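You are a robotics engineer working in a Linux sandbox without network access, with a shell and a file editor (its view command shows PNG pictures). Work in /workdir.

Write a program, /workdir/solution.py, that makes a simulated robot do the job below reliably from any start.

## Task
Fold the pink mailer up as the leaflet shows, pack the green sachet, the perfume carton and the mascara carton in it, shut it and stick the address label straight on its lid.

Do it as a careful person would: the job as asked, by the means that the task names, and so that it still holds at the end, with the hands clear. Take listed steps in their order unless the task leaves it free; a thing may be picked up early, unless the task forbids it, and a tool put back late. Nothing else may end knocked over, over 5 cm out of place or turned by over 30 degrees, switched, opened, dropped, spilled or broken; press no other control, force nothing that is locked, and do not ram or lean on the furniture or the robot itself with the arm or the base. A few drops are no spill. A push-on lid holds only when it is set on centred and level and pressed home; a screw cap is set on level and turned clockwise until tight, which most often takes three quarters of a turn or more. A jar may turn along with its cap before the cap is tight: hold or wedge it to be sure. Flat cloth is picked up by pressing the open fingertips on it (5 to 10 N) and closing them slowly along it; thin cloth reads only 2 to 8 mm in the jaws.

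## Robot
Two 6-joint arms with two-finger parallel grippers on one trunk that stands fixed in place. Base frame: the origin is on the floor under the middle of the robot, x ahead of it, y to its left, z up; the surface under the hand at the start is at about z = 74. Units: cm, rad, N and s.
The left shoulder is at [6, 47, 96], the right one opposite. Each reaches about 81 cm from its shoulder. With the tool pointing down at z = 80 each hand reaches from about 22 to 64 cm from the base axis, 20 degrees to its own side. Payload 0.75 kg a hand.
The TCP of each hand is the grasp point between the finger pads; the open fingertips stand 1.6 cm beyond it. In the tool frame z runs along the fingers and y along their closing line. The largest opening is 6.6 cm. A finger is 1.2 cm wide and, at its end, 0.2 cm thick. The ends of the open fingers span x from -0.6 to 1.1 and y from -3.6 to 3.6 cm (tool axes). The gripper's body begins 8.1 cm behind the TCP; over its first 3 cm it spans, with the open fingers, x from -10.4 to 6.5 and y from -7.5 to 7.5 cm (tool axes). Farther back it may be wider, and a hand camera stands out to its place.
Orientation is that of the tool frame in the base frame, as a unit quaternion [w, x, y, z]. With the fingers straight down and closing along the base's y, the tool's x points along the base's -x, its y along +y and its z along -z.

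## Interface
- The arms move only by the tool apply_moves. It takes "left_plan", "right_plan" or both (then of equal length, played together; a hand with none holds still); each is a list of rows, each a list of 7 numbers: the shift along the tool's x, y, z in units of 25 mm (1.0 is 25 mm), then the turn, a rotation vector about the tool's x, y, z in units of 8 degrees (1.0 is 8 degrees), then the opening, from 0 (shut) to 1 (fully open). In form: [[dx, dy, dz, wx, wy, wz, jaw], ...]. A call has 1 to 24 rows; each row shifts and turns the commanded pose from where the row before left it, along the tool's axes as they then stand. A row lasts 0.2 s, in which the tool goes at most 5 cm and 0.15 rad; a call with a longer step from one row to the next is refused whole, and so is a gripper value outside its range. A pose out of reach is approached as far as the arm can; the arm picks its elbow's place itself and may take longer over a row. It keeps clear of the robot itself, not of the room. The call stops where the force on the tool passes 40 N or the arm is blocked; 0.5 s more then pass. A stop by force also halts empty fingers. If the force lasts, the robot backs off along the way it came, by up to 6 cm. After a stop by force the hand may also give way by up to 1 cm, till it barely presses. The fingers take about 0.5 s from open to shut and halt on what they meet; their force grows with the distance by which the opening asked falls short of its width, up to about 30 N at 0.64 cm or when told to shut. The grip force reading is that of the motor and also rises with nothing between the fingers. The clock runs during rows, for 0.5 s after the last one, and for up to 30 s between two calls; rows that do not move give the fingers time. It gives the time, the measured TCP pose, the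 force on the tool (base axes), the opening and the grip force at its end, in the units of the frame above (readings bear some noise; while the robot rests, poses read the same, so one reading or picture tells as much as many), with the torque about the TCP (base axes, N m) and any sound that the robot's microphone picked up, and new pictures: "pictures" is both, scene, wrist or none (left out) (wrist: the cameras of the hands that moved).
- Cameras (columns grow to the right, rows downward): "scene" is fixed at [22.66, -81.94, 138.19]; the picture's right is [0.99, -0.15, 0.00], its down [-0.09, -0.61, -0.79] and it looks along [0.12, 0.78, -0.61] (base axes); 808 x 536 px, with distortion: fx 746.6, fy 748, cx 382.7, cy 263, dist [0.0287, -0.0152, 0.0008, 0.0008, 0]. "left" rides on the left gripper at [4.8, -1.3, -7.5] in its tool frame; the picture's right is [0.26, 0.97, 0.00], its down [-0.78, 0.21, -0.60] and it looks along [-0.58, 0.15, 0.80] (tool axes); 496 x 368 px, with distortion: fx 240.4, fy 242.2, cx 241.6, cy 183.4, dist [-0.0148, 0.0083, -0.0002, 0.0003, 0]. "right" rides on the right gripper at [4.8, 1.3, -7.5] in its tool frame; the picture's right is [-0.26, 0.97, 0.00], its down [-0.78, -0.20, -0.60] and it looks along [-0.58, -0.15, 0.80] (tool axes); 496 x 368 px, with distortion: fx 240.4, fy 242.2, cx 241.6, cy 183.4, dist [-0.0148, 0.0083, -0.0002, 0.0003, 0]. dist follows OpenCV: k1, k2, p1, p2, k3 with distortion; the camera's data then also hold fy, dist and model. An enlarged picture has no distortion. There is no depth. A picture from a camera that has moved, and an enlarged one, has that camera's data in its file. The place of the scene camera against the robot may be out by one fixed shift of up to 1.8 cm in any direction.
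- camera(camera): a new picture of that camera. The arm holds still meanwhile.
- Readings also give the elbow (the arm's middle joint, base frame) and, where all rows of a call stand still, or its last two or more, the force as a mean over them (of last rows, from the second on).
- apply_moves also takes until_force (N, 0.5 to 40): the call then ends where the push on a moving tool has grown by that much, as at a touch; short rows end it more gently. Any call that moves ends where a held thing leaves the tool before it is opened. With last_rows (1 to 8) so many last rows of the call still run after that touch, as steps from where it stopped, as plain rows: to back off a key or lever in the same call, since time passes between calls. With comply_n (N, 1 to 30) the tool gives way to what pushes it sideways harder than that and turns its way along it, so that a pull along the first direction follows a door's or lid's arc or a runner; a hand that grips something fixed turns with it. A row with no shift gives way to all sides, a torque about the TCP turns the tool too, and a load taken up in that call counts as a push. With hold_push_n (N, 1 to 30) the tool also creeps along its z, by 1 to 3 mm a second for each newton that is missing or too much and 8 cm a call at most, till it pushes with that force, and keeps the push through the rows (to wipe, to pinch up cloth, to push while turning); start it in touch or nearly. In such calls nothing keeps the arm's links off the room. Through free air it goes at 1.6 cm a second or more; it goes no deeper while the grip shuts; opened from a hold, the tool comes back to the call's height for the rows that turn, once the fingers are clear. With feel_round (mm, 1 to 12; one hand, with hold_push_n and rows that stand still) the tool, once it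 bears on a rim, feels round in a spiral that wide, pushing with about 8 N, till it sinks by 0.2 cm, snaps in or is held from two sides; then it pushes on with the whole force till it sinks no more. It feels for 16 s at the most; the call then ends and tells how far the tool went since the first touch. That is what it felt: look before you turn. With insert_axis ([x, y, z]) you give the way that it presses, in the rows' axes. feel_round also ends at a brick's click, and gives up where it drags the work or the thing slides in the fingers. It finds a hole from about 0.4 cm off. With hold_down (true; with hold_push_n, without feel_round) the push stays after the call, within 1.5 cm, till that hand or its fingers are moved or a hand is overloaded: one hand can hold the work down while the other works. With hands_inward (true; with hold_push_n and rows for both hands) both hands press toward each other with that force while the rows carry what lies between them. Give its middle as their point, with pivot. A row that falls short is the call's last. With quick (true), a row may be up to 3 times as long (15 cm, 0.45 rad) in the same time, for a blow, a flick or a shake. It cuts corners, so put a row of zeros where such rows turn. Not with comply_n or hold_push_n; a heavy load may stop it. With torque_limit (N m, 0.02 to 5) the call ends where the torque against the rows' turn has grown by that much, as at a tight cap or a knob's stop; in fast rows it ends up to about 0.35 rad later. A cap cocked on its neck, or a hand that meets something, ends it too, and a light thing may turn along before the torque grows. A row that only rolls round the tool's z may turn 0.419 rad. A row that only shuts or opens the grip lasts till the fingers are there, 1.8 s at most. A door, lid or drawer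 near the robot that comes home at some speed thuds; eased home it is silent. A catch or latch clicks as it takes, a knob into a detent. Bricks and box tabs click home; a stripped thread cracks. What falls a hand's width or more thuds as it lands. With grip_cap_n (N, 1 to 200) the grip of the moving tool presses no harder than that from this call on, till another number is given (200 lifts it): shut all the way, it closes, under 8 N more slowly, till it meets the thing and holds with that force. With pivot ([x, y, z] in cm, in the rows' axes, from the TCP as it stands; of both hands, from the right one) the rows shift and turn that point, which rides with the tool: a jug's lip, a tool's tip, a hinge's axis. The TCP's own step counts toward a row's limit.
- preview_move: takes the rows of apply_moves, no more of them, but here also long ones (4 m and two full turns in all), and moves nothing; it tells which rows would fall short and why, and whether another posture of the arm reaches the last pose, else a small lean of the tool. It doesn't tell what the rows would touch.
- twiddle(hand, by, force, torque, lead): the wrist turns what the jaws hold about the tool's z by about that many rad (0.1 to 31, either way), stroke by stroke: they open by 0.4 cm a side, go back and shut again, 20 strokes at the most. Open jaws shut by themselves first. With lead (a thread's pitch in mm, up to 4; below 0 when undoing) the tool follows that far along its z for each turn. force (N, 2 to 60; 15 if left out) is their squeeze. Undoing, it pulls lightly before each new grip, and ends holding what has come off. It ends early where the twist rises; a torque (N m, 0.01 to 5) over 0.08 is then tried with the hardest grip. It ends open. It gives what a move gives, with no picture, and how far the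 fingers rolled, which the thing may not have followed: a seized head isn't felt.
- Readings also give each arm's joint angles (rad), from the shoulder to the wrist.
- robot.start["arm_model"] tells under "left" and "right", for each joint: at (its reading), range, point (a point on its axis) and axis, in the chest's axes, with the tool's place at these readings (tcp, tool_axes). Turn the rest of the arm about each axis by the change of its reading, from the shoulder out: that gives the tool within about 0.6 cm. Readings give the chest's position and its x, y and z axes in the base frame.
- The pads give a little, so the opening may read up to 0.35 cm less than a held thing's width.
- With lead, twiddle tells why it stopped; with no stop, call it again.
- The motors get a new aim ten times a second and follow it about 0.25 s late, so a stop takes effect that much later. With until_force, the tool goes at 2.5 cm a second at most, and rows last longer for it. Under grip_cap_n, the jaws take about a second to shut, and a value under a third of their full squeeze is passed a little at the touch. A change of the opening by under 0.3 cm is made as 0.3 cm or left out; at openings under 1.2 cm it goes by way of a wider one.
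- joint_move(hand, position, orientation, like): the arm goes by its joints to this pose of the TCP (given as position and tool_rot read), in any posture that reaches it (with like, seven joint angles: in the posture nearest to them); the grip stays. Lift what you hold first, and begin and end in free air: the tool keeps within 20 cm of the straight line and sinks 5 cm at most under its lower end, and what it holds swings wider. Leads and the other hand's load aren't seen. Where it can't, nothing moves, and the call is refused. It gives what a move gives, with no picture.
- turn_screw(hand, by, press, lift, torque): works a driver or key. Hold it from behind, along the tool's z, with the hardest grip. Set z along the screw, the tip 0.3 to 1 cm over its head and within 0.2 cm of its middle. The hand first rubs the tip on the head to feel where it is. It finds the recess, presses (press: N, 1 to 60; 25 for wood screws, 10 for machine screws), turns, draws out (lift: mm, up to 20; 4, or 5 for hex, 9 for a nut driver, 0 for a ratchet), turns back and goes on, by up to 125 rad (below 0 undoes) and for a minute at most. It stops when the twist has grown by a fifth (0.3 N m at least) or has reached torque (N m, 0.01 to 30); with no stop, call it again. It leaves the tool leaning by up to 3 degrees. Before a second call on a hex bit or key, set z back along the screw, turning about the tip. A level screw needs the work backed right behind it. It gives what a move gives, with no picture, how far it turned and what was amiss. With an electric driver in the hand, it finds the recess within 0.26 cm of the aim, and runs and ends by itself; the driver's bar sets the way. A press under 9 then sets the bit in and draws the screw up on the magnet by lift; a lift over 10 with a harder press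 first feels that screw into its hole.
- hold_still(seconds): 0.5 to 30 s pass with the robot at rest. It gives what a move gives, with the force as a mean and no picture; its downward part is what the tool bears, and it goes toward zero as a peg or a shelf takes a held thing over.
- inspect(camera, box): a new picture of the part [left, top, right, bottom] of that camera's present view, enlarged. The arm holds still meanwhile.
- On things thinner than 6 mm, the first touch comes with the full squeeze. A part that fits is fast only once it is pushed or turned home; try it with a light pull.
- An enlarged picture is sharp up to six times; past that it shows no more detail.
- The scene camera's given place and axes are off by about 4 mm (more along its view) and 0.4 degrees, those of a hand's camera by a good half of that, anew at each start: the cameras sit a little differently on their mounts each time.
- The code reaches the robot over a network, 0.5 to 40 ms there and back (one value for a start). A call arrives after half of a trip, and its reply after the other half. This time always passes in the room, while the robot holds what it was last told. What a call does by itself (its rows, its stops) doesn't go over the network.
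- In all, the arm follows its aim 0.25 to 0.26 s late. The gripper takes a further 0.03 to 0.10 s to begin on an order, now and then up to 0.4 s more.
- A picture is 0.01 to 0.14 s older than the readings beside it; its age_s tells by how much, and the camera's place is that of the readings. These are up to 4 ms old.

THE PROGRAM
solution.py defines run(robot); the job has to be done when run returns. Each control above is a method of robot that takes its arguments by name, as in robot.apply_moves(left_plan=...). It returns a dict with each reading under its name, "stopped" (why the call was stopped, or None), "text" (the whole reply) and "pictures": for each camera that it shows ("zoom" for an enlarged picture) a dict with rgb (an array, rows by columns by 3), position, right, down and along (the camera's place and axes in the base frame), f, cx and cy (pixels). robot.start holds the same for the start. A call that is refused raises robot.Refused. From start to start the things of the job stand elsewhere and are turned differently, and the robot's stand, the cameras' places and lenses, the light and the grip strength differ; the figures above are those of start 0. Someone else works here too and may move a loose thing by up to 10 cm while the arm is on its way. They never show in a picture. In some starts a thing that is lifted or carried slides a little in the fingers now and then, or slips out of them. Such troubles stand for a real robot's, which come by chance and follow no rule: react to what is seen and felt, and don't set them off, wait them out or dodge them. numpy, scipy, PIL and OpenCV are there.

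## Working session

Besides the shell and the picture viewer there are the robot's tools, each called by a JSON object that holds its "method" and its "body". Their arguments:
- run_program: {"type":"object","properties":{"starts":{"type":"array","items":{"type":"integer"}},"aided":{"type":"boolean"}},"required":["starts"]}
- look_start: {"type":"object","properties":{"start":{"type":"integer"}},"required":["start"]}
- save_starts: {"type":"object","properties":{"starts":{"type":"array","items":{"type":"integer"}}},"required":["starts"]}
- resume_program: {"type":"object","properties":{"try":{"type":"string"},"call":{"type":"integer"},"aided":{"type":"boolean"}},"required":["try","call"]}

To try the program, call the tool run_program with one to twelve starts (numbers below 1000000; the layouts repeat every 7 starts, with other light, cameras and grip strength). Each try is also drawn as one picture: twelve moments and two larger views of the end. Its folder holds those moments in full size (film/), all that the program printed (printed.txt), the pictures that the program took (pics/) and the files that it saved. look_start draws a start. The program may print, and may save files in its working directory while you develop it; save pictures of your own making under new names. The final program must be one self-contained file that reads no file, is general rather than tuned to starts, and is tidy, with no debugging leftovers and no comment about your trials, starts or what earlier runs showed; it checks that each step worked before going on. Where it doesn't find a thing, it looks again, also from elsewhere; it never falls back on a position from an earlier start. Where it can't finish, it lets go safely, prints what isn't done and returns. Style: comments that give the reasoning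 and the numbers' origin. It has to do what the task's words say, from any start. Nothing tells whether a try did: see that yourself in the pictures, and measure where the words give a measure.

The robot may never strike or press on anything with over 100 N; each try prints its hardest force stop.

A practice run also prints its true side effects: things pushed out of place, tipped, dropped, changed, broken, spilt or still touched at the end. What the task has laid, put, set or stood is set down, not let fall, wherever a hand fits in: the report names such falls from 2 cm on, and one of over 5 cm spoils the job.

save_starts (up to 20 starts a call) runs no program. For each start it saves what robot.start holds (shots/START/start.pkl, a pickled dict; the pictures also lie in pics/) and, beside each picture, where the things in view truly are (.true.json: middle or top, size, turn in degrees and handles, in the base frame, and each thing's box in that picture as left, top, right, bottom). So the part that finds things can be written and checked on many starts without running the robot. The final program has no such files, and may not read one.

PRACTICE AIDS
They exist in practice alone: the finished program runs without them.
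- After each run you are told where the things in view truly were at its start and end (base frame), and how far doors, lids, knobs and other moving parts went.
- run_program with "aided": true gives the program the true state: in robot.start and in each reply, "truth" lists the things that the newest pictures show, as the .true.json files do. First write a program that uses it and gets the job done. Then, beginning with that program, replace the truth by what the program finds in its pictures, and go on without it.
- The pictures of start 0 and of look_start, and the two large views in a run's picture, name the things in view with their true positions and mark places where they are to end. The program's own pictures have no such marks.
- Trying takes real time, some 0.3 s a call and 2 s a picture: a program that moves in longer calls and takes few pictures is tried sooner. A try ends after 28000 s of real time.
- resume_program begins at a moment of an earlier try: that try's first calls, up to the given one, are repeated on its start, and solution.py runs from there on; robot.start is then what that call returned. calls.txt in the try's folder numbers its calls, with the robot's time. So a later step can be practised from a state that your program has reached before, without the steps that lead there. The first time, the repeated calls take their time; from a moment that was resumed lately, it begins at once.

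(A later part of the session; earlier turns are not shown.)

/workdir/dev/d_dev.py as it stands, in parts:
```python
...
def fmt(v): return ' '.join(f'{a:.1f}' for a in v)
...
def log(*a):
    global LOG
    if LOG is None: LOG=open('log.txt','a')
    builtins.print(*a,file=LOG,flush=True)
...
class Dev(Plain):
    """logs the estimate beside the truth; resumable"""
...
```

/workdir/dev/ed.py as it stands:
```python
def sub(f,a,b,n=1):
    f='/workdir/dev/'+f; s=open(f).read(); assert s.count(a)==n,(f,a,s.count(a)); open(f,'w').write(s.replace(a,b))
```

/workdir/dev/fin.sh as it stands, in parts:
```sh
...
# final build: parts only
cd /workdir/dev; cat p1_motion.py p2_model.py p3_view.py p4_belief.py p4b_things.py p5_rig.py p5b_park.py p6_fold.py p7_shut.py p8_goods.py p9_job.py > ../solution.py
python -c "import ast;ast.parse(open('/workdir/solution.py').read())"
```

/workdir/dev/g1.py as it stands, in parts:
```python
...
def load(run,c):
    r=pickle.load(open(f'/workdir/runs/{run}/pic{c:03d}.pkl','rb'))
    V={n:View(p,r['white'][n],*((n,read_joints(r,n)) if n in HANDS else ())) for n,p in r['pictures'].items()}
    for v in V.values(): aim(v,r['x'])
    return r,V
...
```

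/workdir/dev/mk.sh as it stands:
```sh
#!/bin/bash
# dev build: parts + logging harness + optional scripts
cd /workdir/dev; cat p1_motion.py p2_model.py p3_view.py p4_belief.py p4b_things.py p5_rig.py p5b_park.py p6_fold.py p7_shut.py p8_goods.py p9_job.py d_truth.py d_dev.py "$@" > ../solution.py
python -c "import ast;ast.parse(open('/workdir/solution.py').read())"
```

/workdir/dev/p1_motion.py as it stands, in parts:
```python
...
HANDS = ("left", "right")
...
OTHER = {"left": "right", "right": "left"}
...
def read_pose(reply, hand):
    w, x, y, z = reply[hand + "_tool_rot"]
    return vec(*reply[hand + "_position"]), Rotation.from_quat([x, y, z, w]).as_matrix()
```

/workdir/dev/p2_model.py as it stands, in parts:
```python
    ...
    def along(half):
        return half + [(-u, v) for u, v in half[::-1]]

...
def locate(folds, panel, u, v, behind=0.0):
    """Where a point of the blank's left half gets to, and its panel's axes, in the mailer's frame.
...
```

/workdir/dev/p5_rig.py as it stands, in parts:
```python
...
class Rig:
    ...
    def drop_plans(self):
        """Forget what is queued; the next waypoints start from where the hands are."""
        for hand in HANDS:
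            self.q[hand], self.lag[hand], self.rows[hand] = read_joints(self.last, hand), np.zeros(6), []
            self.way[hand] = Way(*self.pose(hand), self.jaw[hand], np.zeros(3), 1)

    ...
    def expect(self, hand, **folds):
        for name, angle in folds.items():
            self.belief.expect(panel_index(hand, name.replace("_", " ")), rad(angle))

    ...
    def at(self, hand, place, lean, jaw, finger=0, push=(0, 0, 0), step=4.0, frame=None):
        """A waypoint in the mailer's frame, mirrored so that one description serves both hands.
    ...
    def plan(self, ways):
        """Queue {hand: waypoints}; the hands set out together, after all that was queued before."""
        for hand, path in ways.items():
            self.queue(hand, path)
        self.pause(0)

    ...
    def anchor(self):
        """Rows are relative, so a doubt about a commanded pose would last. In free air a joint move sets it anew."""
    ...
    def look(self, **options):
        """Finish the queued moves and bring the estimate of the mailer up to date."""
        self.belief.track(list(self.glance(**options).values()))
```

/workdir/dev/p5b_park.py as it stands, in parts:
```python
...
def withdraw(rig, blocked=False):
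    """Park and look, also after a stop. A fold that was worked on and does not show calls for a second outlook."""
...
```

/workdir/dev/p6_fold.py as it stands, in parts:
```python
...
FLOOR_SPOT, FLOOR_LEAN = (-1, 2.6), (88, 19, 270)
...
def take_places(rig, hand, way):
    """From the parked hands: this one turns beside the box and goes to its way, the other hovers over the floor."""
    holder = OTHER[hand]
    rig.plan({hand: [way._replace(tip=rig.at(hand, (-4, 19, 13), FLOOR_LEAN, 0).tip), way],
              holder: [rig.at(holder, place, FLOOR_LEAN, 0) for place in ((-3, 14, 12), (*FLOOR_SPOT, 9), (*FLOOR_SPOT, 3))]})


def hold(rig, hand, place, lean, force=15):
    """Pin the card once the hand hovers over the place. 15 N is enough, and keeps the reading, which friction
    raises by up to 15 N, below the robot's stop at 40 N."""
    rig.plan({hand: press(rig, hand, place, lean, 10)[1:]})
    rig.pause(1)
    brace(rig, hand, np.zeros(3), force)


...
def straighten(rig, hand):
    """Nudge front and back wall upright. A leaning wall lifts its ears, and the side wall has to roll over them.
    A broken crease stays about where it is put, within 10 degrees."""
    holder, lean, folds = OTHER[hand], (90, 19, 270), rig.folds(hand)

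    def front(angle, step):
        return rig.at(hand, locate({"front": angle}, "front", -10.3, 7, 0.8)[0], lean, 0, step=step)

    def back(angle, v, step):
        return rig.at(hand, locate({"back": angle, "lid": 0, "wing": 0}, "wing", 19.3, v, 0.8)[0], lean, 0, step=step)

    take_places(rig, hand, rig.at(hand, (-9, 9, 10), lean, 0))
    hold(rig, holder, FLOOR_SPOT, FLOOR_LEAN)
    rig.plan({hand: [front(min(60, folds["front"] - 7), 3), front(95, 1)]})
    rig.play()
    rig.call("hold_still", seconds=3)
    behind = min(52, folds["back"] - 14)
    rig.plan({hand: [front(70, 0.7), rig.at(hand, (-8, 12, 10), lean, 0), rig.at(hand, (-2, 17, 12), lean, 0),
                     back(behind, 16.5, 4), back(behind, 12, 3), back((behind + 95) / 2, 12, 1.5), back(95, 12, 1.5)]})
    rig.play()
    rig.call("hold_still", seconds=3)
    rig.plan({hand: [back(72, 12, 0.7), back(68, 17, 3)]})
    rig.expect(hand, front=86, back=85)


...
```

```bash
cd /workdir/dev; cat > _st.py <<'E'

def run(robot):
    rig=Dev(robot)
    rig.command={h:rig.command[h] for h in HANDS}
    log('cmd-meas',[fmt(rig.command[h][0]-read_pose(rig.last,h)[0]) for h in HANDS])
    rig.adrift=set(HANDS); rig.drop_plans(); rig.anchor()
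    rig.look()
    play=rig.play
    straighten(rig,'right')
    def slow(pictures=None,chunk=24,**k):
        play(pictures='both',chunk=2,**k) if False else play(pictures=pictures,chunk=2,**k)
    rig.play=slow
    rig.robot_apply=True
    call=rig.call
    def c(name,**k):
        if name=='apply_moves': k['pictures']='both'
        return call(name,**k)
    rig.call=c
    withdraw(rig)
E
./mk.sh _st.py; sed -n 200,260p p5_rig.py; cat d_truth.py
```

```text
        if self.adrift:
            self.play()
        while self.adrift:
            hand = self.adrift.pop()
            p, R = self.command[hand]
            with suppress(self.robot.Refused):
                self.call("joint_move", hand=hand, position=p.tolist(), like=self.last[hand + "_joint angles"],
                          orientation=np.roll(Rotation.from_matrix(R).as_quat(), 1).tolist())

    def views(self):
        """The newest pictures by camera, each aimed as the estimate has it."""
        views = {name: View(picture, self.white[name], *((name, read_joints(self.last, name)) if name in HANDS else ()))
                 for name, picture in self.last["pictures"].items()}
        for view in views.values():
            aim(view, self.belief.x)
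        return views

    def glance(self, **options):
        """Finish the queued moves and take pictures."""
        self.play("both", **options)
        return self.views()

    def look(self, **options):
        """Finish the queued moves and bring the estimate of the mailer up to date."""
        self.belief.track(list(self.glance(**options).values()))

import pickle,glob,os,time
np.set_printoptions(precision=2, suppress=True, linewidth=170)
TN={'front wall':'front','back wall':'back','lid':'lid','tuck flap':'flap'}
for h in HANDS: TN.update({h+' outer wall':h+' outer',h+' wall top':h+' top',h+' inner wall':h+' inner',h+' front ear':h+' front ear',h+' back ear':h+' back ear',h+' lid wing':h+' wing'})
def truth_state(T,st=None):
    st=np.zeros(22) if st is None else st.copy()
    D={t['name']:t for t in T}
    for n,t in D.items():
        if n[12:] in TN: st[5+INDEX[TN[n[12:]]]]=rad(t['now'])
        elif 'now' in t: print('unknown',n)
    if 'pink mailer' in D:
        m=D['pink mailer']; st[:4]=*m['centre'][:2],rad(m['yaw']+90),0
        A=[np.zeros(2)];B=[m['centre'][:2]]
        R,t=placed(np.r_[0,0,0,0,0,0,st[6:]])
        for n,x in D.items():
            if n[12:] in TN:
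                i=INDEX[TN[n[12:]]]
                if 'ear' in n or 'wing' in n: continue
                A.append((R[i]@HINGE[i]+t[i])[:2]);B.append(x['pivot'][:2])
        if len(A)>4 and m['tilt']<1:
            A=np.array(A)@[1,1j];B=np.array(B)@[1,1j]
            y=np.angle(((B-B.mean())*np.conj(A-A.mean())).sum()); c=B.mean()-np.exp(1j*y)*A.mean(); st[:3]=c.real,c.imag,y
    return st
```

{"method": "resume_program", "body": {"try": "076_start301", "call": 91, "aided": true}}

```text
start 301: the program crashed; ended at 296 s after 24 calls; force stops 1, the hardest at 40 N; side effects: none; picture: runs/078_start301/film.png
truly, at the start (base frame, cm): pink mailer middle [34.6, -5.7, 74.1], turned -59.0 degrees; green sachet middle [45.7, -35.1, 78.4], turned -89.0 degrees; pink mailer inside top [35.0, -5.5, 74.3], turned -59.0 degrees; perfume carton middle [38.2, -35.3, 77.2], turned -86.0 degrees; mascara carton middle [30.7, -35.4, 77.2], turned -80.0 degrees; address label middle [35.7, 37.3, 81.5], turned -73.0 degrees; sample block middle [37.7, -35.3, 75.2], turned -89.0 degrees; pink mailer right inner wall middle [44.6, -22.3, 74.1], turned to 0.0 degrees (shut 90.0, open 0.0); pink mailer right wall top middle [42.9, -19.4, 74.1], turned to 0.0 degrees (shut 90.0, open 0.0); pink mailer right front ear middle [33.1, -20.0, 74.1], turned to -0.0 degrees (shut 90.0, open 0.0); pink mailer left outer wall middle [28.2, 5.1, 74.1], turned to -0.0 degrees (shut 90.0, open 0.0); pink mailer right outer wall middle [41.1, -16.4, 74.1], turned to -0.0 degrees (shut 90.0, open 0.0); pink mailer left front ear middle [21.3, -0.3, 74.1], turned to -0.0 degrees (shut 90.0, open 0.0); pink mailer left wall top middle [26.4, 8.0, 74.1], turned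 to 0.0 degrees (shut 90.0, open 0.0); pink mailer front wall middle [27.1, -10.2, 74.1], turned to 0.0 degrees (shut 90.0, open 0.0); pink mailer left back ear middle [36.2, 8.6, 74.1], turned to 0.0 degrees (shut 90.0, open 0.0)
truly, at the end (base frame, cm): pink mailer middle [39.1, 0.9, 74.1], turned -94.0 degrees; green sachet middle [45.7, -35.1, 78.4], turned -89.0 degrees; pink mailer inside top [39.5, 0.8, 74.3], turned -94.0 degrees; perfume carton middle [38.2, -35.3, 77.2], turned -86.0 degrees; mascara carton middle [30.7, -35.4, 77.2], turned -80.0 degrees; address label middle [35.7, 37.3, 81.5], turned -73.0 degrees; pink mailer left lid wing middle [47.5, 10.7, 85.8], turned to 15.5 degrees (shut 90.0, open 0.0); pink mailer right lid wing middle [46.6, -10.2, 85.7], turned to 0.6 degrees (shut 90.0, open 0.0); pink mailer right inner wall middle [37.8, -18.5, 74.2], turned to 0.0 degrees (shut 90.0, open 0.0); pink mailer left inner wall middle [40.5, 20.2, 74.2], turned to -0.1 degrees (shut 90.0, open 0.0); pink mailer left wall top middle [40.2, 16.8, 74.2], turned to 0.5 degrees (shut 90.0, open 0.0); pink mailer right wall top middle [38.0, -15.1, 74.2], turned to 0.3 degrees (shut 90.0, open 0.0); pink mailer left front ear middle [36.4, 9.9, 77.3], turned to 93.7 degrees (shut 90.0, open 0.0); label feeder middle [39.6, 38.5, 77.7], turned -73.0 degrees; pink mailer right front ear middle [35.2, -7.8, 77.3], turned to 91.4 degrees (shut 90.0, open 0.0); pink mailer left outer wall middle [40.0, 13.3, 74.2], turned to 0.0 degrees (shut 90.0, open 0.0)
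truly, parts that move: pink mailer right inner wall turns from 90 (shut) to 0 (open) degrees: 0 at the start, -0.1 to 0 on the way, 0 at the end; pink mailer right wall top turns from 90 (shut) to 0 (open) degrees: 0 at the start, 0 to 0.7 on the way, 0.3 at the end; pink mailer right front ear turns from 90 (shut) to 0 (open) degrees: -0 at the start, -27.9 to 158.8 on the way, 91.4 at the end; pink mailer left outer wall turns from 90 (shut) to 0 (open) degrees: -0 at the start, -0 to 5.1 on the way, 0 at the end; pink mailer right outer wall turns from 90 (shut) to 0 (open) degrees: -0 at the start, -0.1 to 0.3 on the way, 0 at the end; pink mailer left front ear turns from 90 (shut) to 0 (open) degrees: -0 at the start, -27.9 to 162.4 on the way, 93.7 at the end; pink mailer left wall top turns from 90 (shut) to 0 (open) degrees: 0 at the start, 0 to 1.1 on the way, 0.5 at the end; pink mailer front wall turns from 90 (shut) to 0 (open) degrees: 0 at the start, 0 to 146.9 on the way, 86 at the end
resume 1.31 job2
Traceback (most recent call last):
  File "solution.py", line 2328, in run
    withdraw(rig)
    ~~~~~~~~^^^^^
  File "solution.py", line 2295, in withdraw
    _withdraw(rig,blocked); rig.mark(f'job{rig.job}')
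                            ~~~~~~~~^^^^^^^^^^^^^^^^^
  File "solution.py", line 2263, in mark
    s.hist.append((s.last['clock'],s.last['left_position'],s.last['right_position'],pickle.dumps(d),name)); pickle.dump(s.hist,open('hist3.pkl','wb'))
                                                                                    ~~~~~~~~~~~~^^^
AttributeError: Can't get local object 'run.<locals>.slow'
```

```bash
cd /workdir/dev; cut -c1-220 ../runs/078_start301/log.txt
```

```text
>> resume 1.31 job2
cmd-meas ['0.1 -0.0 0.7', '-0.1 0.0 0.6']
86 260 run<<module> Lbe=87 Rfe=92 | 39.2 0.9 -3.9
   LOOK 0.5s pose err 0.0 -0.3 0.2 | B 71/76? Rfe -8/92 Rbe -15/-11? | unseen []
87 265 straighten<run l -1.6 3.0 0.1 F -2 3 31 w0.0/25; r -9.2 9.0 7.2 F -2 6 1 w0.0/26; B=71 Rbe=89 | 39.3 0.7 -3.9
88 267 straighten<run r -6.6 7.5 3.9 F -5 3 2 w0.0/25; F=92 | 39.3 0.7 -3.9
90 276 straighten<run r 5.3 12.6 12.6 F 8 -5 -2 w0.0/25; F=86 B=92 Lid=5 Rw=6 | 39.3 0.7 -4.1
92 280 c<slow r 6.5 12.4 12.9 F -5 5 2 w0.0/25; B=90 Lid=2 Rw=3 | 39.3 0.7 -4.1
93 281 c<slow r 8.0 12.4 12.9 F -5 5 4 w0.0/25; B=85 Rw=1 | 39.3 0.7 -4.1
94 282 c<slow r 9.5 12.5 12.7 F -6 5 4 w0.0/25; B=80 Rw=-0 | 39.3 0.7 -4.1
95 283 c<slow r 10.8 12.5 12.4 F -6 4 5 w0.0/24; B=76 Lid=1 | 39.3 0.7 -4.1
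96 284 c<slow r 11.3 17.5 11.2 F 7 -5 -1 w0.0/24;  | 39.3 0.7 -4.1
97 285 c<slow l -1.8 3.3 0.1 F 2 -1 -3 w0.0/25; r 10.1 18.0 12.1 F 7 -3 -1 w0.6/0;  | 39.2 0.8 -3.7
98 286 c<slow l -1.4 2.9 5.8 F -0 0 -4 w0.0/25; r 8.0 18.9 12.9 F 8 -3 -1 w1.7/0;  | 39.1 0.9 -3.8
99 287 c<slow l -1.4 6.6 9.4 F 6 -4 -2 w0.0/26; r 5.7 19.8 13.7 F 7 -4 -2 w2.8/0;  | 39.1 0.9 -3.9
100 288 c<slow l -1.7 13.8 11.4 F 5 -5 -2 w0.0/26; r 3.4 20.9 14.4 F 6 -4 -2 w3.8/0;  | 39.1 0.9 -4.0
101 290 c<slow l -1.8 17.8 12.7 F 5 -4 -3 w0.6/0; r 1.0 21.9 15.2 F 7 -4 -0 w5.0/0;  | 39.1 0.9 -4.0
102 291 c<slow l -2.0 18.8 13.3 F 1 -1 -5 w1.6/0; r -1.2 22.9 15.9 F 7 -4 -1 w6.0/0;  | 39.1 0.9 -4.0
103 292 c<slow l -2.0 19.7 14.0 F -1 -1 -4 w2.7/0; r -2.3 23.6 16.3 F 6 -4 -0 w6.6/0;  | 39.1 0.9 -4.0
104 293 c<slow l -2.2 20.7 14.6 F -0 -0 -4 w3.9/0;  | 39.1 0.9 -4.0
105 294 c<slow l -2.3 21.7 15.3 F 0 -0 -4 w5.0/0;  | 39.1 0.9 -4.0
106 295 c<slow l -2.4 22.7 16.0 F -0 -0 -3 w6.1/0;  | 39.1 0.9 -4.0
107 296 c<slow l -2.4 23.2 16.4 F -0 0 -4 w6.6/0;  | 39.1 0.9 -4.0
   LOOK 1.1s pose err 0.1 -0.3 0.2 | Rfe -2/91 Rbe -15/89? | unseen []
```

```bash
cd /workdir/dev; python - <<'E'
import pickle,numpy as np,cv2
d='/workdir/runs/078_start301'
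rows=[]
for c in (92,95,96):
    r=pickle.load(open(f'{d}/pic{c:03d}.pkl','rb')); P=r['pictures']
    a=cv2.resize(P['scene']['rgb'][40:340,330:700],(454,368))
    rows.append(np.hstack([a,P['right']['rgb'],P['left']['rgb']]))
cv2.imwrite('m.png',np.vstack(rows)[...,::-1])
E
grep -n "PANELS = " -A22 p2_model.py
```

```text
43:PANELS = blank()
44-NAMES = list(PANELS)
45-INDEX = {name: i for i, name in enumerate(NAMES)}
46-PARENT = [INDEX.get(PANELS[n][0]) for n in NAMES]
47-OUTLINE = [np.c_[PANELS[n][3], np.zeros(len(PANELS[n][3]))] for n in NAMES]
48-AWAY = np.array([(*PANELS[n][2], 0) for n in NAMES], float)
49-HINGE = AWAY * np.array([PANELS[n][1] for n in NAMES])[:, None]
50-AXIS = np.cross(AWAY, UP)
51-
52-
53-def carried():
54-    """The table that tells whether turning hinge a moves panel b, at [a, b]."""
55-    table = np.eye(len(NAMES), dtype=bool)
56-    for i in range(1, len(NAMES)):
57-        table[:, i] |= table[:, PARENT[i]]
58-    return table
59-
60-
61-def inward_sides(outline):
62-    """Unit normals and offsets of an outline's sides: a point p is inside where normals @ p > offsets."""
63-    d = np.roll(outline, -1, 0) - outline
64-    n = np.cross(UP, d) / norm(d, axis=1)[:, None]
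65-    n *= np.sign(n[0] @ (outline.mean(0) - outline[0]))
```

View /workdir/dev/m.png

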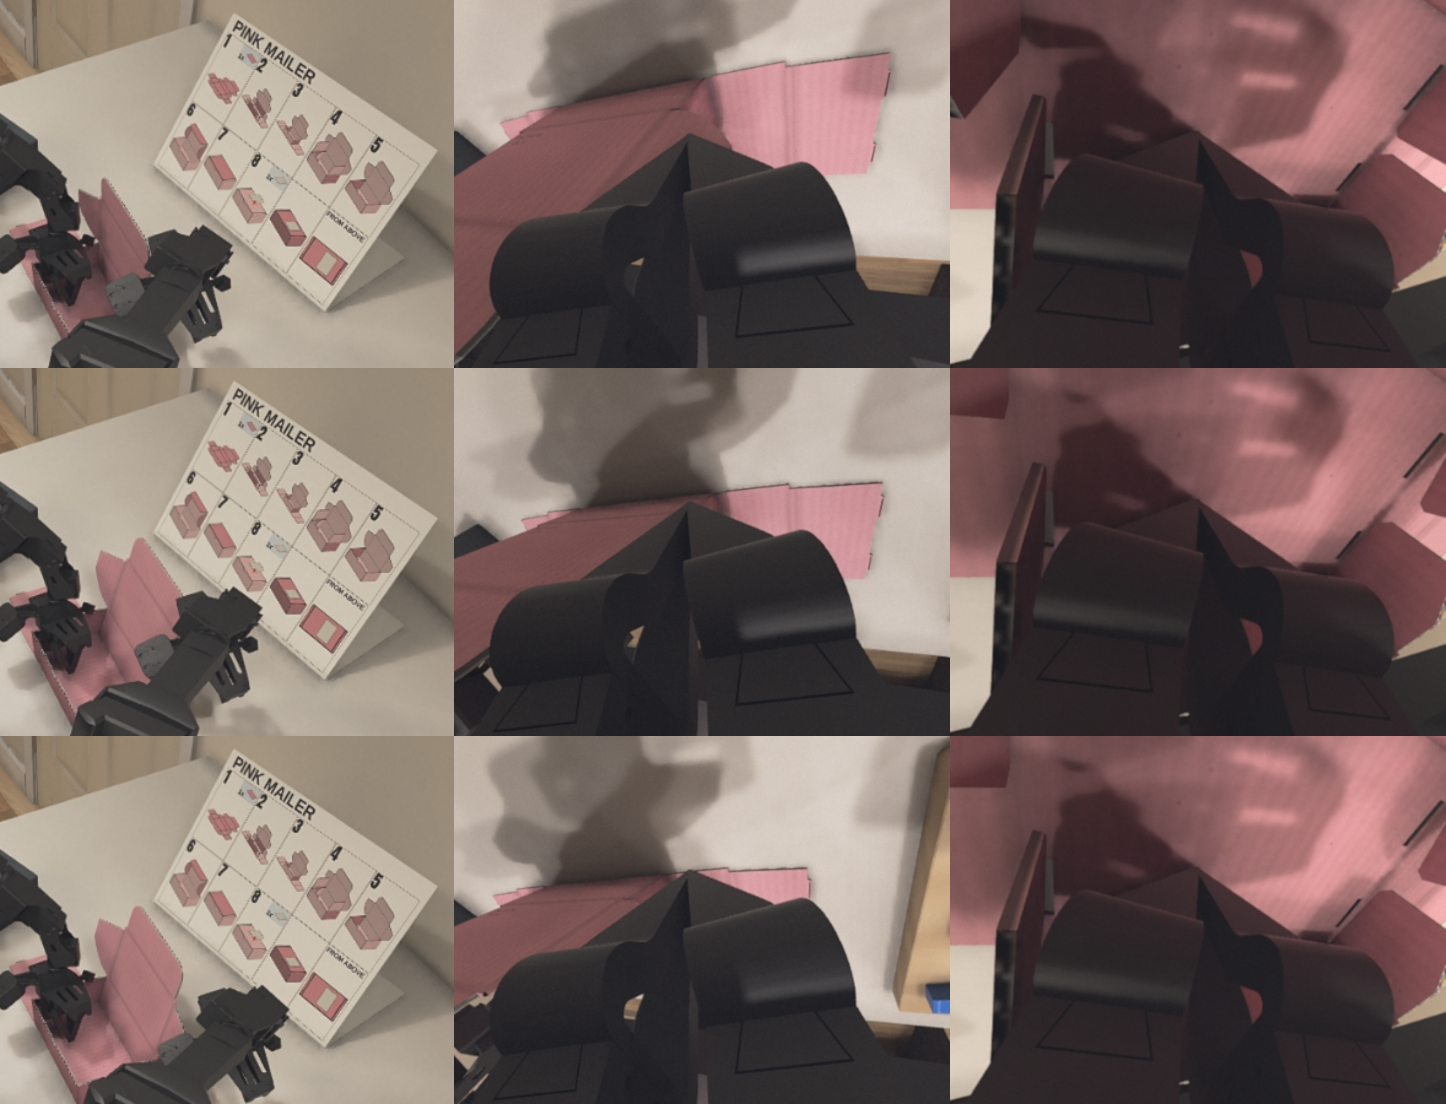

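```bash
cd /workdir/dev; cat > _st.py <<'E'

def straighten2(rig, hand):
    holder, lean, folds = OTHER[hand], (90, 19, 270), rig.folds(hand)
    def back(angle, v, step, up=0):
        return rig.at(hand, locate({"back": angle, "lid": 0, "wing": 0}, "wing", 19.3+up, v, 0.8)[0], lean, 0, step=step)
    take_places(rig, hand, rig.at(hand, (-9, 9, 10), lean, 0))
    hold(rig, holder, FLOOR_SPOT, FLOOR_LEAN)
    behind = min(52, folds["back"] - 14)
    rig.plan({hand: [rig.at(hand, (-8, 12, 10), lean, 0), rig.at(hand, (-2, 17, 12), lean, 0),
                     back(behind, 16.5, 4), back(behind, 12, 3), back((behind + 95) / 2, 12, 1.5), back(95, 12, 1.5)]})
    rig.play('both')
    rig.call("hold_still", seconds=3)
    rig.plan({hand: [back(88, 12, 0.7), back(88, 17, 1)]})
    rig.play('both',chunk=2)
    rig.expect(hand, front=86, back=85)
def run(robot):
    rig=Dev(robot)
    rig.adrift=set(HANDS); rig.drop_plans(); rig.anchor()
    rig.expect('right',front_ear=90,back_ear=90,back=70)
    rig.look()
    rig.look()
    straighten2(rig,'right')
    withdraw(rig)
    straighten(rig,'right')
    withdraw(rig)
    rig.look()
E
./mk.sh _st.py
```

```text
(no output)
```

{"method": "resume_program", "body": {"try": "076_start301", "call": 91, "aided": true}}

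```text
start 301: the program ran to its end; ended at 313 s after 21 calls; force stops 0; side effects: none; picture: runs/079_start301/film.png
truly, at the start (base frame, cm): pink mailer middle [34.6, -5.7, 74.1], turned -59.0 degrees; green sachet middle [45.7, -35.1, 78.4], turned -89.0 degrees; pink mailer inside top [35.0, -5.5, 74.3], turned -59.0 degrees; perfume carton middle [38.2, -35.3, 77.2], turned -86.0 degrees; mascara carton middle [30.7, -35.4, 77.2], turned -80.0 degrees; address label middle [35.7, 37.3, 81.5], turned -73.0 degrees; sample block middle [37.7, -35.3, 75.2], turned -89.0 degrees; pink mailer right inner wall middle [44.6, -22.3, 74.1], turned to 0.0 degrees (shut 90.0, open 0.0); pink mailer right wall top middle [42.9, -19.4, 74.1], turned to 0.0 degrees (shut 90.0, open 0.0); pink mailer right front ear middle [33.1, -20.0, 74.1], turned to -0.0 degrees (shut 90.0, open 0.0); pink mailer left outer wall middle [28.2, 5.1, 74.1], turned to -0.0 degrees (shut 90.0, open 0.0); pink mailer right outer wall middle [41.1, -16.4, 74.1], turned to -0.0 degrees (shut 90.0, open 0.0); pink mailer left front ear middle [21.3, -0.3, 74.1], turned to -0.0 degrees (shut 90.0, open 0.0); pink mailer left wall top middle [26.4, 8.0, 74.1], turned to 0.0 degrees (shut 90.0, open 0.0); pink mailer front wall middle [27.1, -10.2, 74.1], turned to 0.0 degrees (shut 90.0, open 0.0); pink mailer left back ear middle [36.2, 8.6, 74.1], turned to 0.0 degrees (shut 90.0, open 0.0)
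truly, at the end (base frame, cm): pink mailer middle [39.2, 0.9, 74.1], turned -94.0 degrees; green sachet middle [45.7, -35.1, 78.4], turned -89.0 degrees; pink mailer inside top [39.6, 0.8, 74.3], turned -94.0 degrees; perfume carton middle [38.2, -35.3, 77.2], turned -86.0 degrees; mascara carton middle [30.7, -35.4, 77.2], turned -80.0 degrees; address label middle [35.7, 37.3, 81.5], turned -73.0 degrees; pink mailer left lid wing middle [45.3, 10.9, 86.0], turned to 15.5 degrees (shut 90.0, open 0.0); pink mailer right lid wing middle [44.5, -10.1, 86.0], turned to 1.5 degrees (shut 90.0, open 0.0); pink mailer left inner wall middle [40.5, 20.2, 74.2], turned to -0.1 degrees (shut 90.0, open 0.0); pink mailer right inner wall middle [37.8, -18.5, 74.2], turned to 0.0 degrees (shut 90.0, open 0.0); pink mailer left wall top middle [40.2, 16.8, 74.2], turned to 0.5 degrees (shut 90.0, open 0.0); pink mailer right wall top middle [38.1, -15.1, 74.2], turned to 0.3 degrees (shut 90.0, open 0.0); pink mailer left front ear middle [36.4, 9.9, 77.3], turned to 93.7 degrees (shut 90.0, open 0.0); label feeder middle [39.6, 38.5, 77.7], turned -73.0 degrees; pink mailer right front ear middle [35.2, -7.8, 77.3], turned to 91.4 degrees (shut 90.0, open 0.0); pink mailer left outer wall middle [40.0, 13.3, 74.2], turned to 0.0 degrees (shut 90.0, open 0.0)
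truly, parts that move: pink mailer right inner wall turns from 90 (shut) to 0 (open) degrees: 0 at the start, 0 to 0 on the way, 0 at the end; pink mailer right wall top turns from 90 (shut) to 0 (open) degrees: 0 at the start, 0 to 0.3 on the way, 0.3 at the end; pink mailer right front ear turns from 90 (shut) to 0 (open) degrees: -0 at the start, -0 to 91.5 on the way, 91.4 at the end; pink mailer left outer wall turns from 90 (shut) to 0 (open) degrees: -0 at the start, -0 to -0 on the way, 0 at the end; pink mailer right outer wall turns from 90 (shut) to 0 (open) degrees: -0 at the start, -0 to -0 on the way, 0 at the end; pink mailer left front ear turns from 90 (shut) to 0 (open) degrees: -0 at the start, -0 to 93.7 on the way, 93.7 at the end; pink mailer left wall top turns from 90 (shut) to 0 (open) degrees: 0 at the start, 0 to 0.5 on the way, 0.5 at the end; pink mailer front wall turns from 90 (shut) to 0 (open) degrees: 0 at the start, 0 to 92.4 on the way, 86.1 at the end
resume 1.31 job2
```

```bash
cd /workdir/dev; cut -c1-220 ../runs/079_start301/log.txt
```

```text
>> resume 1.31 job2
86 260 run<<module> Lbe=87 Rfe=92 | 39.2 0.9 -3.9
   LOOK 0.9s pose err 0.1 -0.2 0.2 | B 71/76? Rfe 95/92 Rbe 91/-11? | unseen []
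87 261 run<<module>  | 39.2 0.9 -3.9
   LOOK 0.4s pose err 0.1 -0.2 0.2 | B 71/76? Rbe 90/-11? | unseen []
88 267 straighten2<run l -1.7 3.0 0.1 F -4 5 31 w0.0/26; r -8.2 12.3 9.5 F 3 -6 -2 w0.0/25; B=71 Rbe=89 | 39.3 0.8 -3.9
89 271 straighten2<run r 5.3 12.6 12.8 F 9 -5 -2 w0.0/24; B=92 Lid=5 Rw=6 | 39.3 0.8 -3.8
91 276 straighten2<run r 6.2 12.4 13.0 F -6 5 2 w0.0/25; Lid=2 Rw=2 | 39.3 0.7 -4.0
92 276 straighten2<run r 6.5 13.2 12.6 F 7 -5 -2 w0.0/25; B=91 | 39.3 0.7 -4.0
93 277 straighten2<run r 6.5 15.2 12.6 F 6 -6 -2 w0.0/25; B=87 | 39.3 0.7 -4.0
94 278 straighten2<run r 6.5 17.3 12.7 F 7 -5 -1 w0.0/25;  | 39.3 0.7 -4.0
95 279 straighten2<run  | 39.3 0.7 -4.1
96 284 park<withdraw l -2.4 23.2 16.4 F -0 -0 -4 w6.6/0; r -2.3 23.4 16.4 F 5 -4 -1 w6.6/0;  | 39.2 0.9 -3.8
   LOOK 0.7s pose err 0.1 -0.2 0.0 |  | unseen []
== mark job2 call 96 t 284.0
97 290 straighten<run l -1.6 2.9 0.1 F -2 4 34 w0.0/25; r -8.9 8.1 5.0 F -2 5 2 w0.0/26;  | 39.2 0.8 -3.9
98 291 straighten<run r -6.6 7.4 3.9 F -4 5 2 w0.0/26; F=92 | 39.2 0.8 -3.9
100 300 straighten<run r 5.4 12.6 12.7 F 7 -6 -1 w0.0/26; F=86 B=92 Lid=5 Rw=5 | 39.3 0.8 -3.9
102 309 park<withdraw l -2.0 19.8 14.1 F -0 0 -5 w2.8/0; r -2.3 23.4 16.4 F 6 -3 -2 w6.6/0; Rw=2 | 39.2 0.9 -3.9
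103 311 park<withdraw l -2.2 23.2 16.4 F 0 0 -5 w6.6/0;  | 39.2 0.9 -3.9
   LOOK 0.7s pose err 0.1 -0.2 0.1 | B 88/92? Lid 0/5? | unseen []
== mark job2 call 103 t 311.2
104 313 run<<module>  | 39.2 0.9 -3.9
   LOOK 0.4s pose err 0.1 -0.2 0.1 | B 88/92? Lid 0/5? | unseen []
```

```bash
cd /workdir/dev; python - <<'E'
from ed import sub
sub('p6_fold.py','''    rig.plan({hand: [back(72, 12, 0.7), back(68, 17, 3)]})
''','''    # The finger leaves sideways: backing off further, it could catch the wing's upper edge and drag the wall along.
    rig.plan({hand: [back(88, 12, 0.7), back(86, 17, 1.2)]})
''')
E
sed -n 1,32p ../runs/077_start301/log.txt | cut -c1-250; cat ed.py; grep -h -B3 "40 N" ../runs/06[5-9]*/log.txt ../runs/07[0-5]*/log.txt | grep -v "^>>" | cut -c1-210 | head -70
```

```text
1 2 calibrate<find_blank l 9.9 9.4 15.8 F 2 -8 -1 w6.6/0; r -3.4 13.4 15.8 F -2 1 2 w6.6/0;  | 34.6 -5.7 30.9
2 6 calibrate<find_blank l 9.3 8.3 14.1 F 3 -5 -3 w6.6/0; r -2.7 12.4 13.8 F 2 -0 -0 w6.6/0;  | 34.6 -5.7 30.9
3 12 calibrate<find_blank l 8.8 11.1 14.9 F 2 -9 -1 w6.6/0; r -5.4 13.4 14.9 F 7 -0 -1 w6.6/0;  | 34.6 -5.7 30.9
4 12 calibrate<find_blank  | 34.6 -5.7 30.9
5 14 calibrate<find_blank l 8.6 11.3 15.0 F 0 -5 -2 w0.0/26;  | 34.6 -5.7 30.9
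6 16 park<withdraw l -2.0 23.3 17.1 F -1 -6 -0 w6.6/0; r -2.0 23.1 17.0 F -6 -1 -0 w6.6/0;  | 34.6 -5.7 30.9
   LOOK 0.2s pose err -0.1 -0.4 -0.4 |  | unseen []
== mark job0 call 6 t 16.4
== mark done find the blank call 6 t 16.4
>> done: find the blank 6 16
7 22 park<withdraw l -6.0 7.6 0.2 F -9 -0 17 w0.0/24; r 4.9 16.5 0.1 F 4 10 17 w0.0/26;  | 35.5 -4.3 26.2
8 27 park<withdraw l -0.4 18.8 14.3 F 2 -0 -3 w2.0/0; r -0.2 19.1 14.2 F -0 1 -4 w2.0/0; Lt=1 | 38.5 1.0 3.9
9 30 park<withdraw l -2.3 23.2 17.0 F 6 -3 -1 w6.6/0; r -1.9 23.3 17.0 F 6 -2 -1 w6.6/0;  | 38.5 1.0 3.9
   LOOK 0.3s pose err -0.1 -0.4 -0.3 |  | unseen []
== mark job1 call 9 t 29.9
10 36 park<withdraw l 3.1 13.2 5.3 F -0 0 -3 w0.0/25; r 2.7 13.2 4.9 F 0 0 -4 w0.0/26;  | 38.3 1.4 -0.7
11 40 park<withdraw l -2.3 23.1 17.0 F 5 -3 -1 w6.6/0; r -2.0 23.3 16.9 F 6 -4 -1 w6.6/0;  | 38.3 1.4 -0.7
   LOOK 0.3s pose err -0.1 -0.4 -0.2 |  | unseen []
== mark job1 call 11 t 39.9
12 44 lift_edge<crease_front l -10.1 3.2 4.3 F -2 6 2 w6.6/0; r 4.6 -0.3 2.7 F -7 5 2 w0.0/26;  | 38.3 1.4 -0.6
   LOOK 0.2s pose err 0.0 -0.3 -0.4 |  | unseen []
13 46 pry<lift_edge l -10.0 3.2 0.2 F -2 2 8 w6.6/0; r 4.5 -0.4 0.2 F -5 5 20 w0.0/26;  | 38.3 1.5 -0.5
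14 48 pry<lift_edge l -8.4 3.4 0.2 F -15 9 10 w6.6/0; r 4.5 -0.4 0.2 F 8 -1 18 w0.0/25;  | 38.4 1.5 -0.7
  !! ['stopped in row 5 (right hand): the force on the tool passed its limit at 40 N (the readings are from after the stop); the commanded pose is now the measured one']
15 49 pry<lift_edge l -8.3 3.3 0.8 F 0 2 2 w6.6/0; r 4.6 -0.3 0.2 F -2 1 2 w0.0/25;  | 38.6 1.4 -0.6
>> prying the front panel again: stopped in row 5 (right hand): the force on the tool passed its limit at 40 N (the readings are from after the stop); the commanded pose is now the measured one
16 52 lift_edge<crease_front l -9.8 3.2 5.5 F 0 -1 -4 w6.6/0; r 4.2 -0.3 2.8 F 5 -4 -5 w0.0/26;  | 38.3 1.2 -0.4
   LOOK 0.3s pose err 0.0 -0.3 -0.4 |  | unseen []
17 54 pry<lift_edge l -10.0 3.1 0.2 F -3 7 12 w6.6/0; r 4.1 -0.4 0.2 F -5 4 17 w0.0/26;  | 38.4 1.2 -0.4
18 56 pry<lift_edge l -8.7 3.2 0.3 F -19 9 17 w6.6/0; r 4.2 -0.4 0.2 F 7 0 16 w0.0/25;  | 38.4 1.2 -0.4
19 58 pry<lift_edge l -8.1 3.4 1.5 F -14 1 -7 w6.6/0; r 4.2 -0.4 0.1 F 6 0 16 w0.0/26; F=12 | 38.5 1.3 -0.9
20 59 pry<lift_edge l -7.4 3.6 2.8 F -11 2 -4 w6.6/0; r 4.4 -0.3 0.1 F 7 -1 16 w0.0/25; F=24 | 38.8 1.3 -1.6
def sub(f,a,b,n=1):
    f='/workdir/dev/'+f; s=open(f).read(); assert s.count(a)==n,(f,a,s.count(a)); open(f,'w').write(s.replace(a,b))
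   LOOK 0.2s pose err -0.2 -0.0 -0.1 |  | unseen []
11 36 pry<lift_edge l -10.0 3.4 0.3 F -4 9 10 w6.6/0; r 4.2 -0.6 0.1 F -6 6 19 w0.0/20;  | 38.4 1.1 -1.1
12 38 pry<lift_edge l -8.4 3.5 0.3 F -16 11 9 w6.6/1; r 4.2 -0.6 0.2 F 6 0 20 w0.0/20;  | 38.4 1.1 -1.2
  !! ['stopped in row 5 (right hand): the force on the tool passed its limit at 40 N (the readings are from after the stop); the commanded pose is now the measured one']
13 39 pry<lift_edge l -8.1 3.2 0.9 F 2 -1 2 w6.6/0; r 4.5 -0.5 0.3 F -1 1 2 w0.0/19;  | 38.8 1.1 -1.2
--
   LOOK 0.8s pose err -0.0 -0.3 0.9 | Lo 1/45? Lt 17/1 Li 18/15 | unseen ['Lt', 'Li']
144 403 lift_side<fold_side l -0.2 17.6 4.1 F -1 -2 -4 w0.2/25; r -1.1 2.4 0.2 F 0 -1 13 w0.0/19; Lo=14 Lt=12 Li=37 | 36.1 -0.0 0.2
145 405 lift_side<fold_side l -0.5 14.5 9.1 F 6 -9 -8 w0.2/25; Lo=54 Lt=1 Li=15 | 35.9 0.2 1.0 z74.5 t2
  !! ['stopped in row 6 (right hand): the force on the tool passed its limit at 40 N (the readings are from after the stop); the commanded pose is now the measured one']
146 407 lift_side<fold_side l -1.0 17.3 7.1 F -3 2 -1 w5.3/1; Lo=24 Li=18 | 35.8 0.2 2.1
--
   LOOK 0.2s pose err 0.2 -0.3 0.0 |  | unseen []
10 33 pry<lift_edge l -10.1 3.2 0.2 F -1 -1 6 w6.6/0; r 4.4 -0.5 0.2 F -6 5 20 w0.0/20;  | 38.1 1.1 -0.6
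11 35 pry<lift_edge l -8.5 3.4 0.3 F -15 8 8 w6.6/1; r 4.4 -0.4 0.2 F 0 4 18 w0.0/19;  | 38.1 1.1 -0.5
  !! ['stopped in row 5 (right hand): the force on the tool passed its limit at 40 N (the readings are from after the stop); the commanded pose is now the measured one']
12 36 pry<lift_edge l -8.3 3.4 0.8 F -3 5 1 w6.6/0; r 4.6 -0.4 0.2 F 0 -0 2 w0.0/20;  | 38.4 1.1 -0.8
--
31 87 raise_back<achieve l 16.1 15.6 11.3 F 2 0 2 w6.6/0; r 0.1 -2.9 3.3 F -3 7 3 w0.0/20;  | 38.7 1.1 -3.8
32 90 raise_back<achieve l 16.0 15.1 10.8 F 7 -2 -4 w6.6/0;  | 38.7 1.1 -3.8
   LOOK 0.2s pose err 0.2 -0.2 -0.1 |  | unseen []
  !! ['stopped in row 19 (left hand): the force on the tool passed its limit at 40 N (the readings are from after the stop); the commanded pose is now the measured one']
33 95 raise_back<achieve l 17.3 8.0 2.8 F -2 -0 0 w6.5/0; r -0.1 -2.8 0.3 F -1 -1 3 w0.0/20; B=2 Lw=17 | 38.7 1.2 -4.0
--
25 81 raise_back<achieve l 16.2 15.5 11.8 F 0 -0 2 w6.6/0; r 0.5 -2.8 2.4 F -2 7 2 w0.0/19;  | 36.4 1.7 0.0
26 84 raise_back<achieve l 16.2 14.9 11.5 F 3 -1 1 w6.6/0;  | 36.4 1.7 0.0
   LOOK 0.3s pose err 0.3 0.2 -0.0 |  | unseen []
  !! ['stopped in row 17 (left hand): the force on the tool passed its limit at 40 N (the readings are from after the stop); the commanded pose is now the measured one']
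27 88 raise_back<achieve l 17.6 10.6 2.8 F 2 -2 0 w6.6/0; r 0.4 -2.7 0.1 F -2 3 2 w0.0/19;  | 36.5 1.8 -0.2
--
169 499 lock_side<fold_side l -0.4 9.5 2.7 F 6 -8 3 w1.4/0; Lt=42 Li=79 | 35.8 -3.1 -8.0 z82.5 t64
170 500 lock_side<fold_side l -0.5 9.3 2.3 F 4 -6 36 w0.0/20; Lo=76 Lt=39 Li=81 | 35.8 -2.6 -8.0 z82.4 t63
  !! ['stopped in row 14 (right hand): the force on the tool passed its limit at 40 N (the readings are from after the stop); the commanded pose is now the measured one']
171 504 unroll_side<fold_side l 0.0 8.8 4.5 F 0 0 1 w4.6/0; r -0.1 11.8 11.4 F 5 -3 -0 w0.0/0; Lo=61 Lt=52 Li=63 Lfe=90 Lbe=86 Lw=77 | 37.2 -5.8 -3.0 z80.6 t44
--
   LOOK 0.2s pose err -0.2 0.2 -0.0 |  | unseen []
10 33 pry<lift_edge l -10.0 3.2 0.1 F -3 6 9 w6.6/0; r 4.6 -0.4 0.1 F -5 4 20 w0.0/25;  | 38.9 0.8 1.1
11 34 pry<lift_edge l -8.5 3.4 0.2 F -16 10 6 w6.6/0; r 4.6 -0.4 0.2 F 5 -0 16 w0.0/25;  | 38.9 0.8 0.9
  !! ['stopped in row 6 (right hand): the force on the tool passed its limit at 40 N (the readings are from after the stop); the commanded pose is now the measured one']
12 36 pry<lift_edge l -8.2 3.2 1.4 F -1 2 2 w6.6/0; r 4.7 -0.3 0.2 F 0 -0 1 w0.0/25;  | 39.3 0.7 0.9
--
44 117 raise_back<achieve l 16.0 15.5 10.9 F -2 1 1 w6.6/0; r -0.1 -3.1 3.1 F -2 6 5 w0.0/23;  | 37.4 1.6 -0.8
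45 120 raise_back<achieve l 15.9 15.0 10.7 F 3 -1 -0 w6.6/0;  | 37.4 1.6 -0.8
   LOOK 0.2s pose err -0.3 0.2 -0.0 |  | unseen []
  !! ['stopped in row 19 (left hand): the force on the tool passed its limit at 40 N (the readings are from after the stop); the commanded pose is now the measured one']
46 125 raise_back<achieve l 18.2 10.1 2.8 F 4 -2 -1 w6.6/0; r -0.2 -3.0 0.2 F -1 3 4 w0.0/24;  | 37.4 1.6 -0.7
--
195 579 park<withdraw l 19.4 23.9 -0.1 F 11 8 14 w0.0/26; B=91 Lid=7 Lo=76 Li=19 | 50.1 14.9 77.4
196 584 park<withdraw l 4.1 9.0 -0.0 F -4 16 20 w0.0/25; Lt=83 Lw=75 | 42.7 0.9 100.6
197 590 park<withdraw l 2.8 7.8 0.1 F 1 8 21 w0.0/25;  | 41.1 -4.1 97.0
  !! ['stopped in row 13 (left hand): the force on the tool passed its limit at 40 N (the readings are from after the stop); the commanded pose is now the measured one']
198 593 park<withdraw l 1.9 6.0 0.0 F 1 -1 -1 w0.0/0; r -2.6 23.0 16.5 F -1 1 0 w6.6/0;  | 41.1 -4.1 96.9
--
160 475 lock_side<fold_side l -0.6 9.1 2.6 F 4 -6 3 w1.4/1; Lt=43 Li=78 | 35.7 -3.5 -11.0 z82.5 t64
161 476 lock_side<fold_side l -0.7 8.9 2.2 F 0 -4 36 w0.0/18; Lid=-4 Lo=76 Lt=39 Li=81 Lfe=88 | 35.7 -3.1 -10.0 z82.4 t63
  !! ['stopped in row 14 (right hand): the force on the tool passed its limit at 40 N (the readings are from after the stop); the commanded pose is now the measured one']
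162 480 unroll_side<fold_side l -0.1 8.5 4.5 F -0 0 -0 w4.6/0; r -0.5 12.1 10.9 F 4 -3 0 w0.0/0; Lo=66 Lt=54 Li=62 Lfe=92 Lw=77 | 36.4 -6.0 -7.0 z80.4 t42
--
25 82 raise_back<achieve l 16.3 15.4 11.8 F 0 -1 2 w6.6/0; r 0.2 -2.8 2.8 F -2 7 3 w0.0/17;  | 37.3 2.2 0.2
26 85 raise_back<achieve l 16.3 14.9 11.5 F 1 0 1 w6.6/0;  | 37.3 2.2 0.2
   LOOK 0.2s pose err 0.2 -0.1 -0.1 |  | unseen []
  !! ['stopped in row 18 (left hand): the force on the tool passed its limit at 40 N (the readings are from after the stop); the commanded pose is now the measured one']
27 89 raise_back<achieve l 17.0 9.2 2.8 F -1 -1 1 w6.5/0; r 0.2 -2.8 0.3 F -1 3 2 w0.0/18; Lw=16 | 37.3 2.3 0.1
--
   LOOK 0.4s pose err 0.1 -0.2 -0.2 |  | unseen []
107 335 pry<lift_edge l -1.1 3.2 0.2 F -1 -1 20 w0.0/16; r -0.3 20.4 0.1 F -4 5 8 w6.6/0;  | 36.8 3.2 -0.0
108 337 pry<lift_edge l -1.1 3.3 0.2 F -4 11 20 w0.0/17; r -0.5 19.1 0.1 F -6 18 8 w6.6/0;  | 36.8 3.2 -0.3
  !! ['stopped in row 6 (left hand): the force on the tool passed its limit at 40 N (the readings are from after the stop); the commanded pose is now the measured one']
109 338 pry<lift_edge l -0.9 3.0 0.4 F 0 -0 -0 w0.0/0; r -0.2 18.7 1.2 F -0 1 2 w6.6/0; Rt=1 Ri=1 | 36.9 3.6 0.2
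--
```

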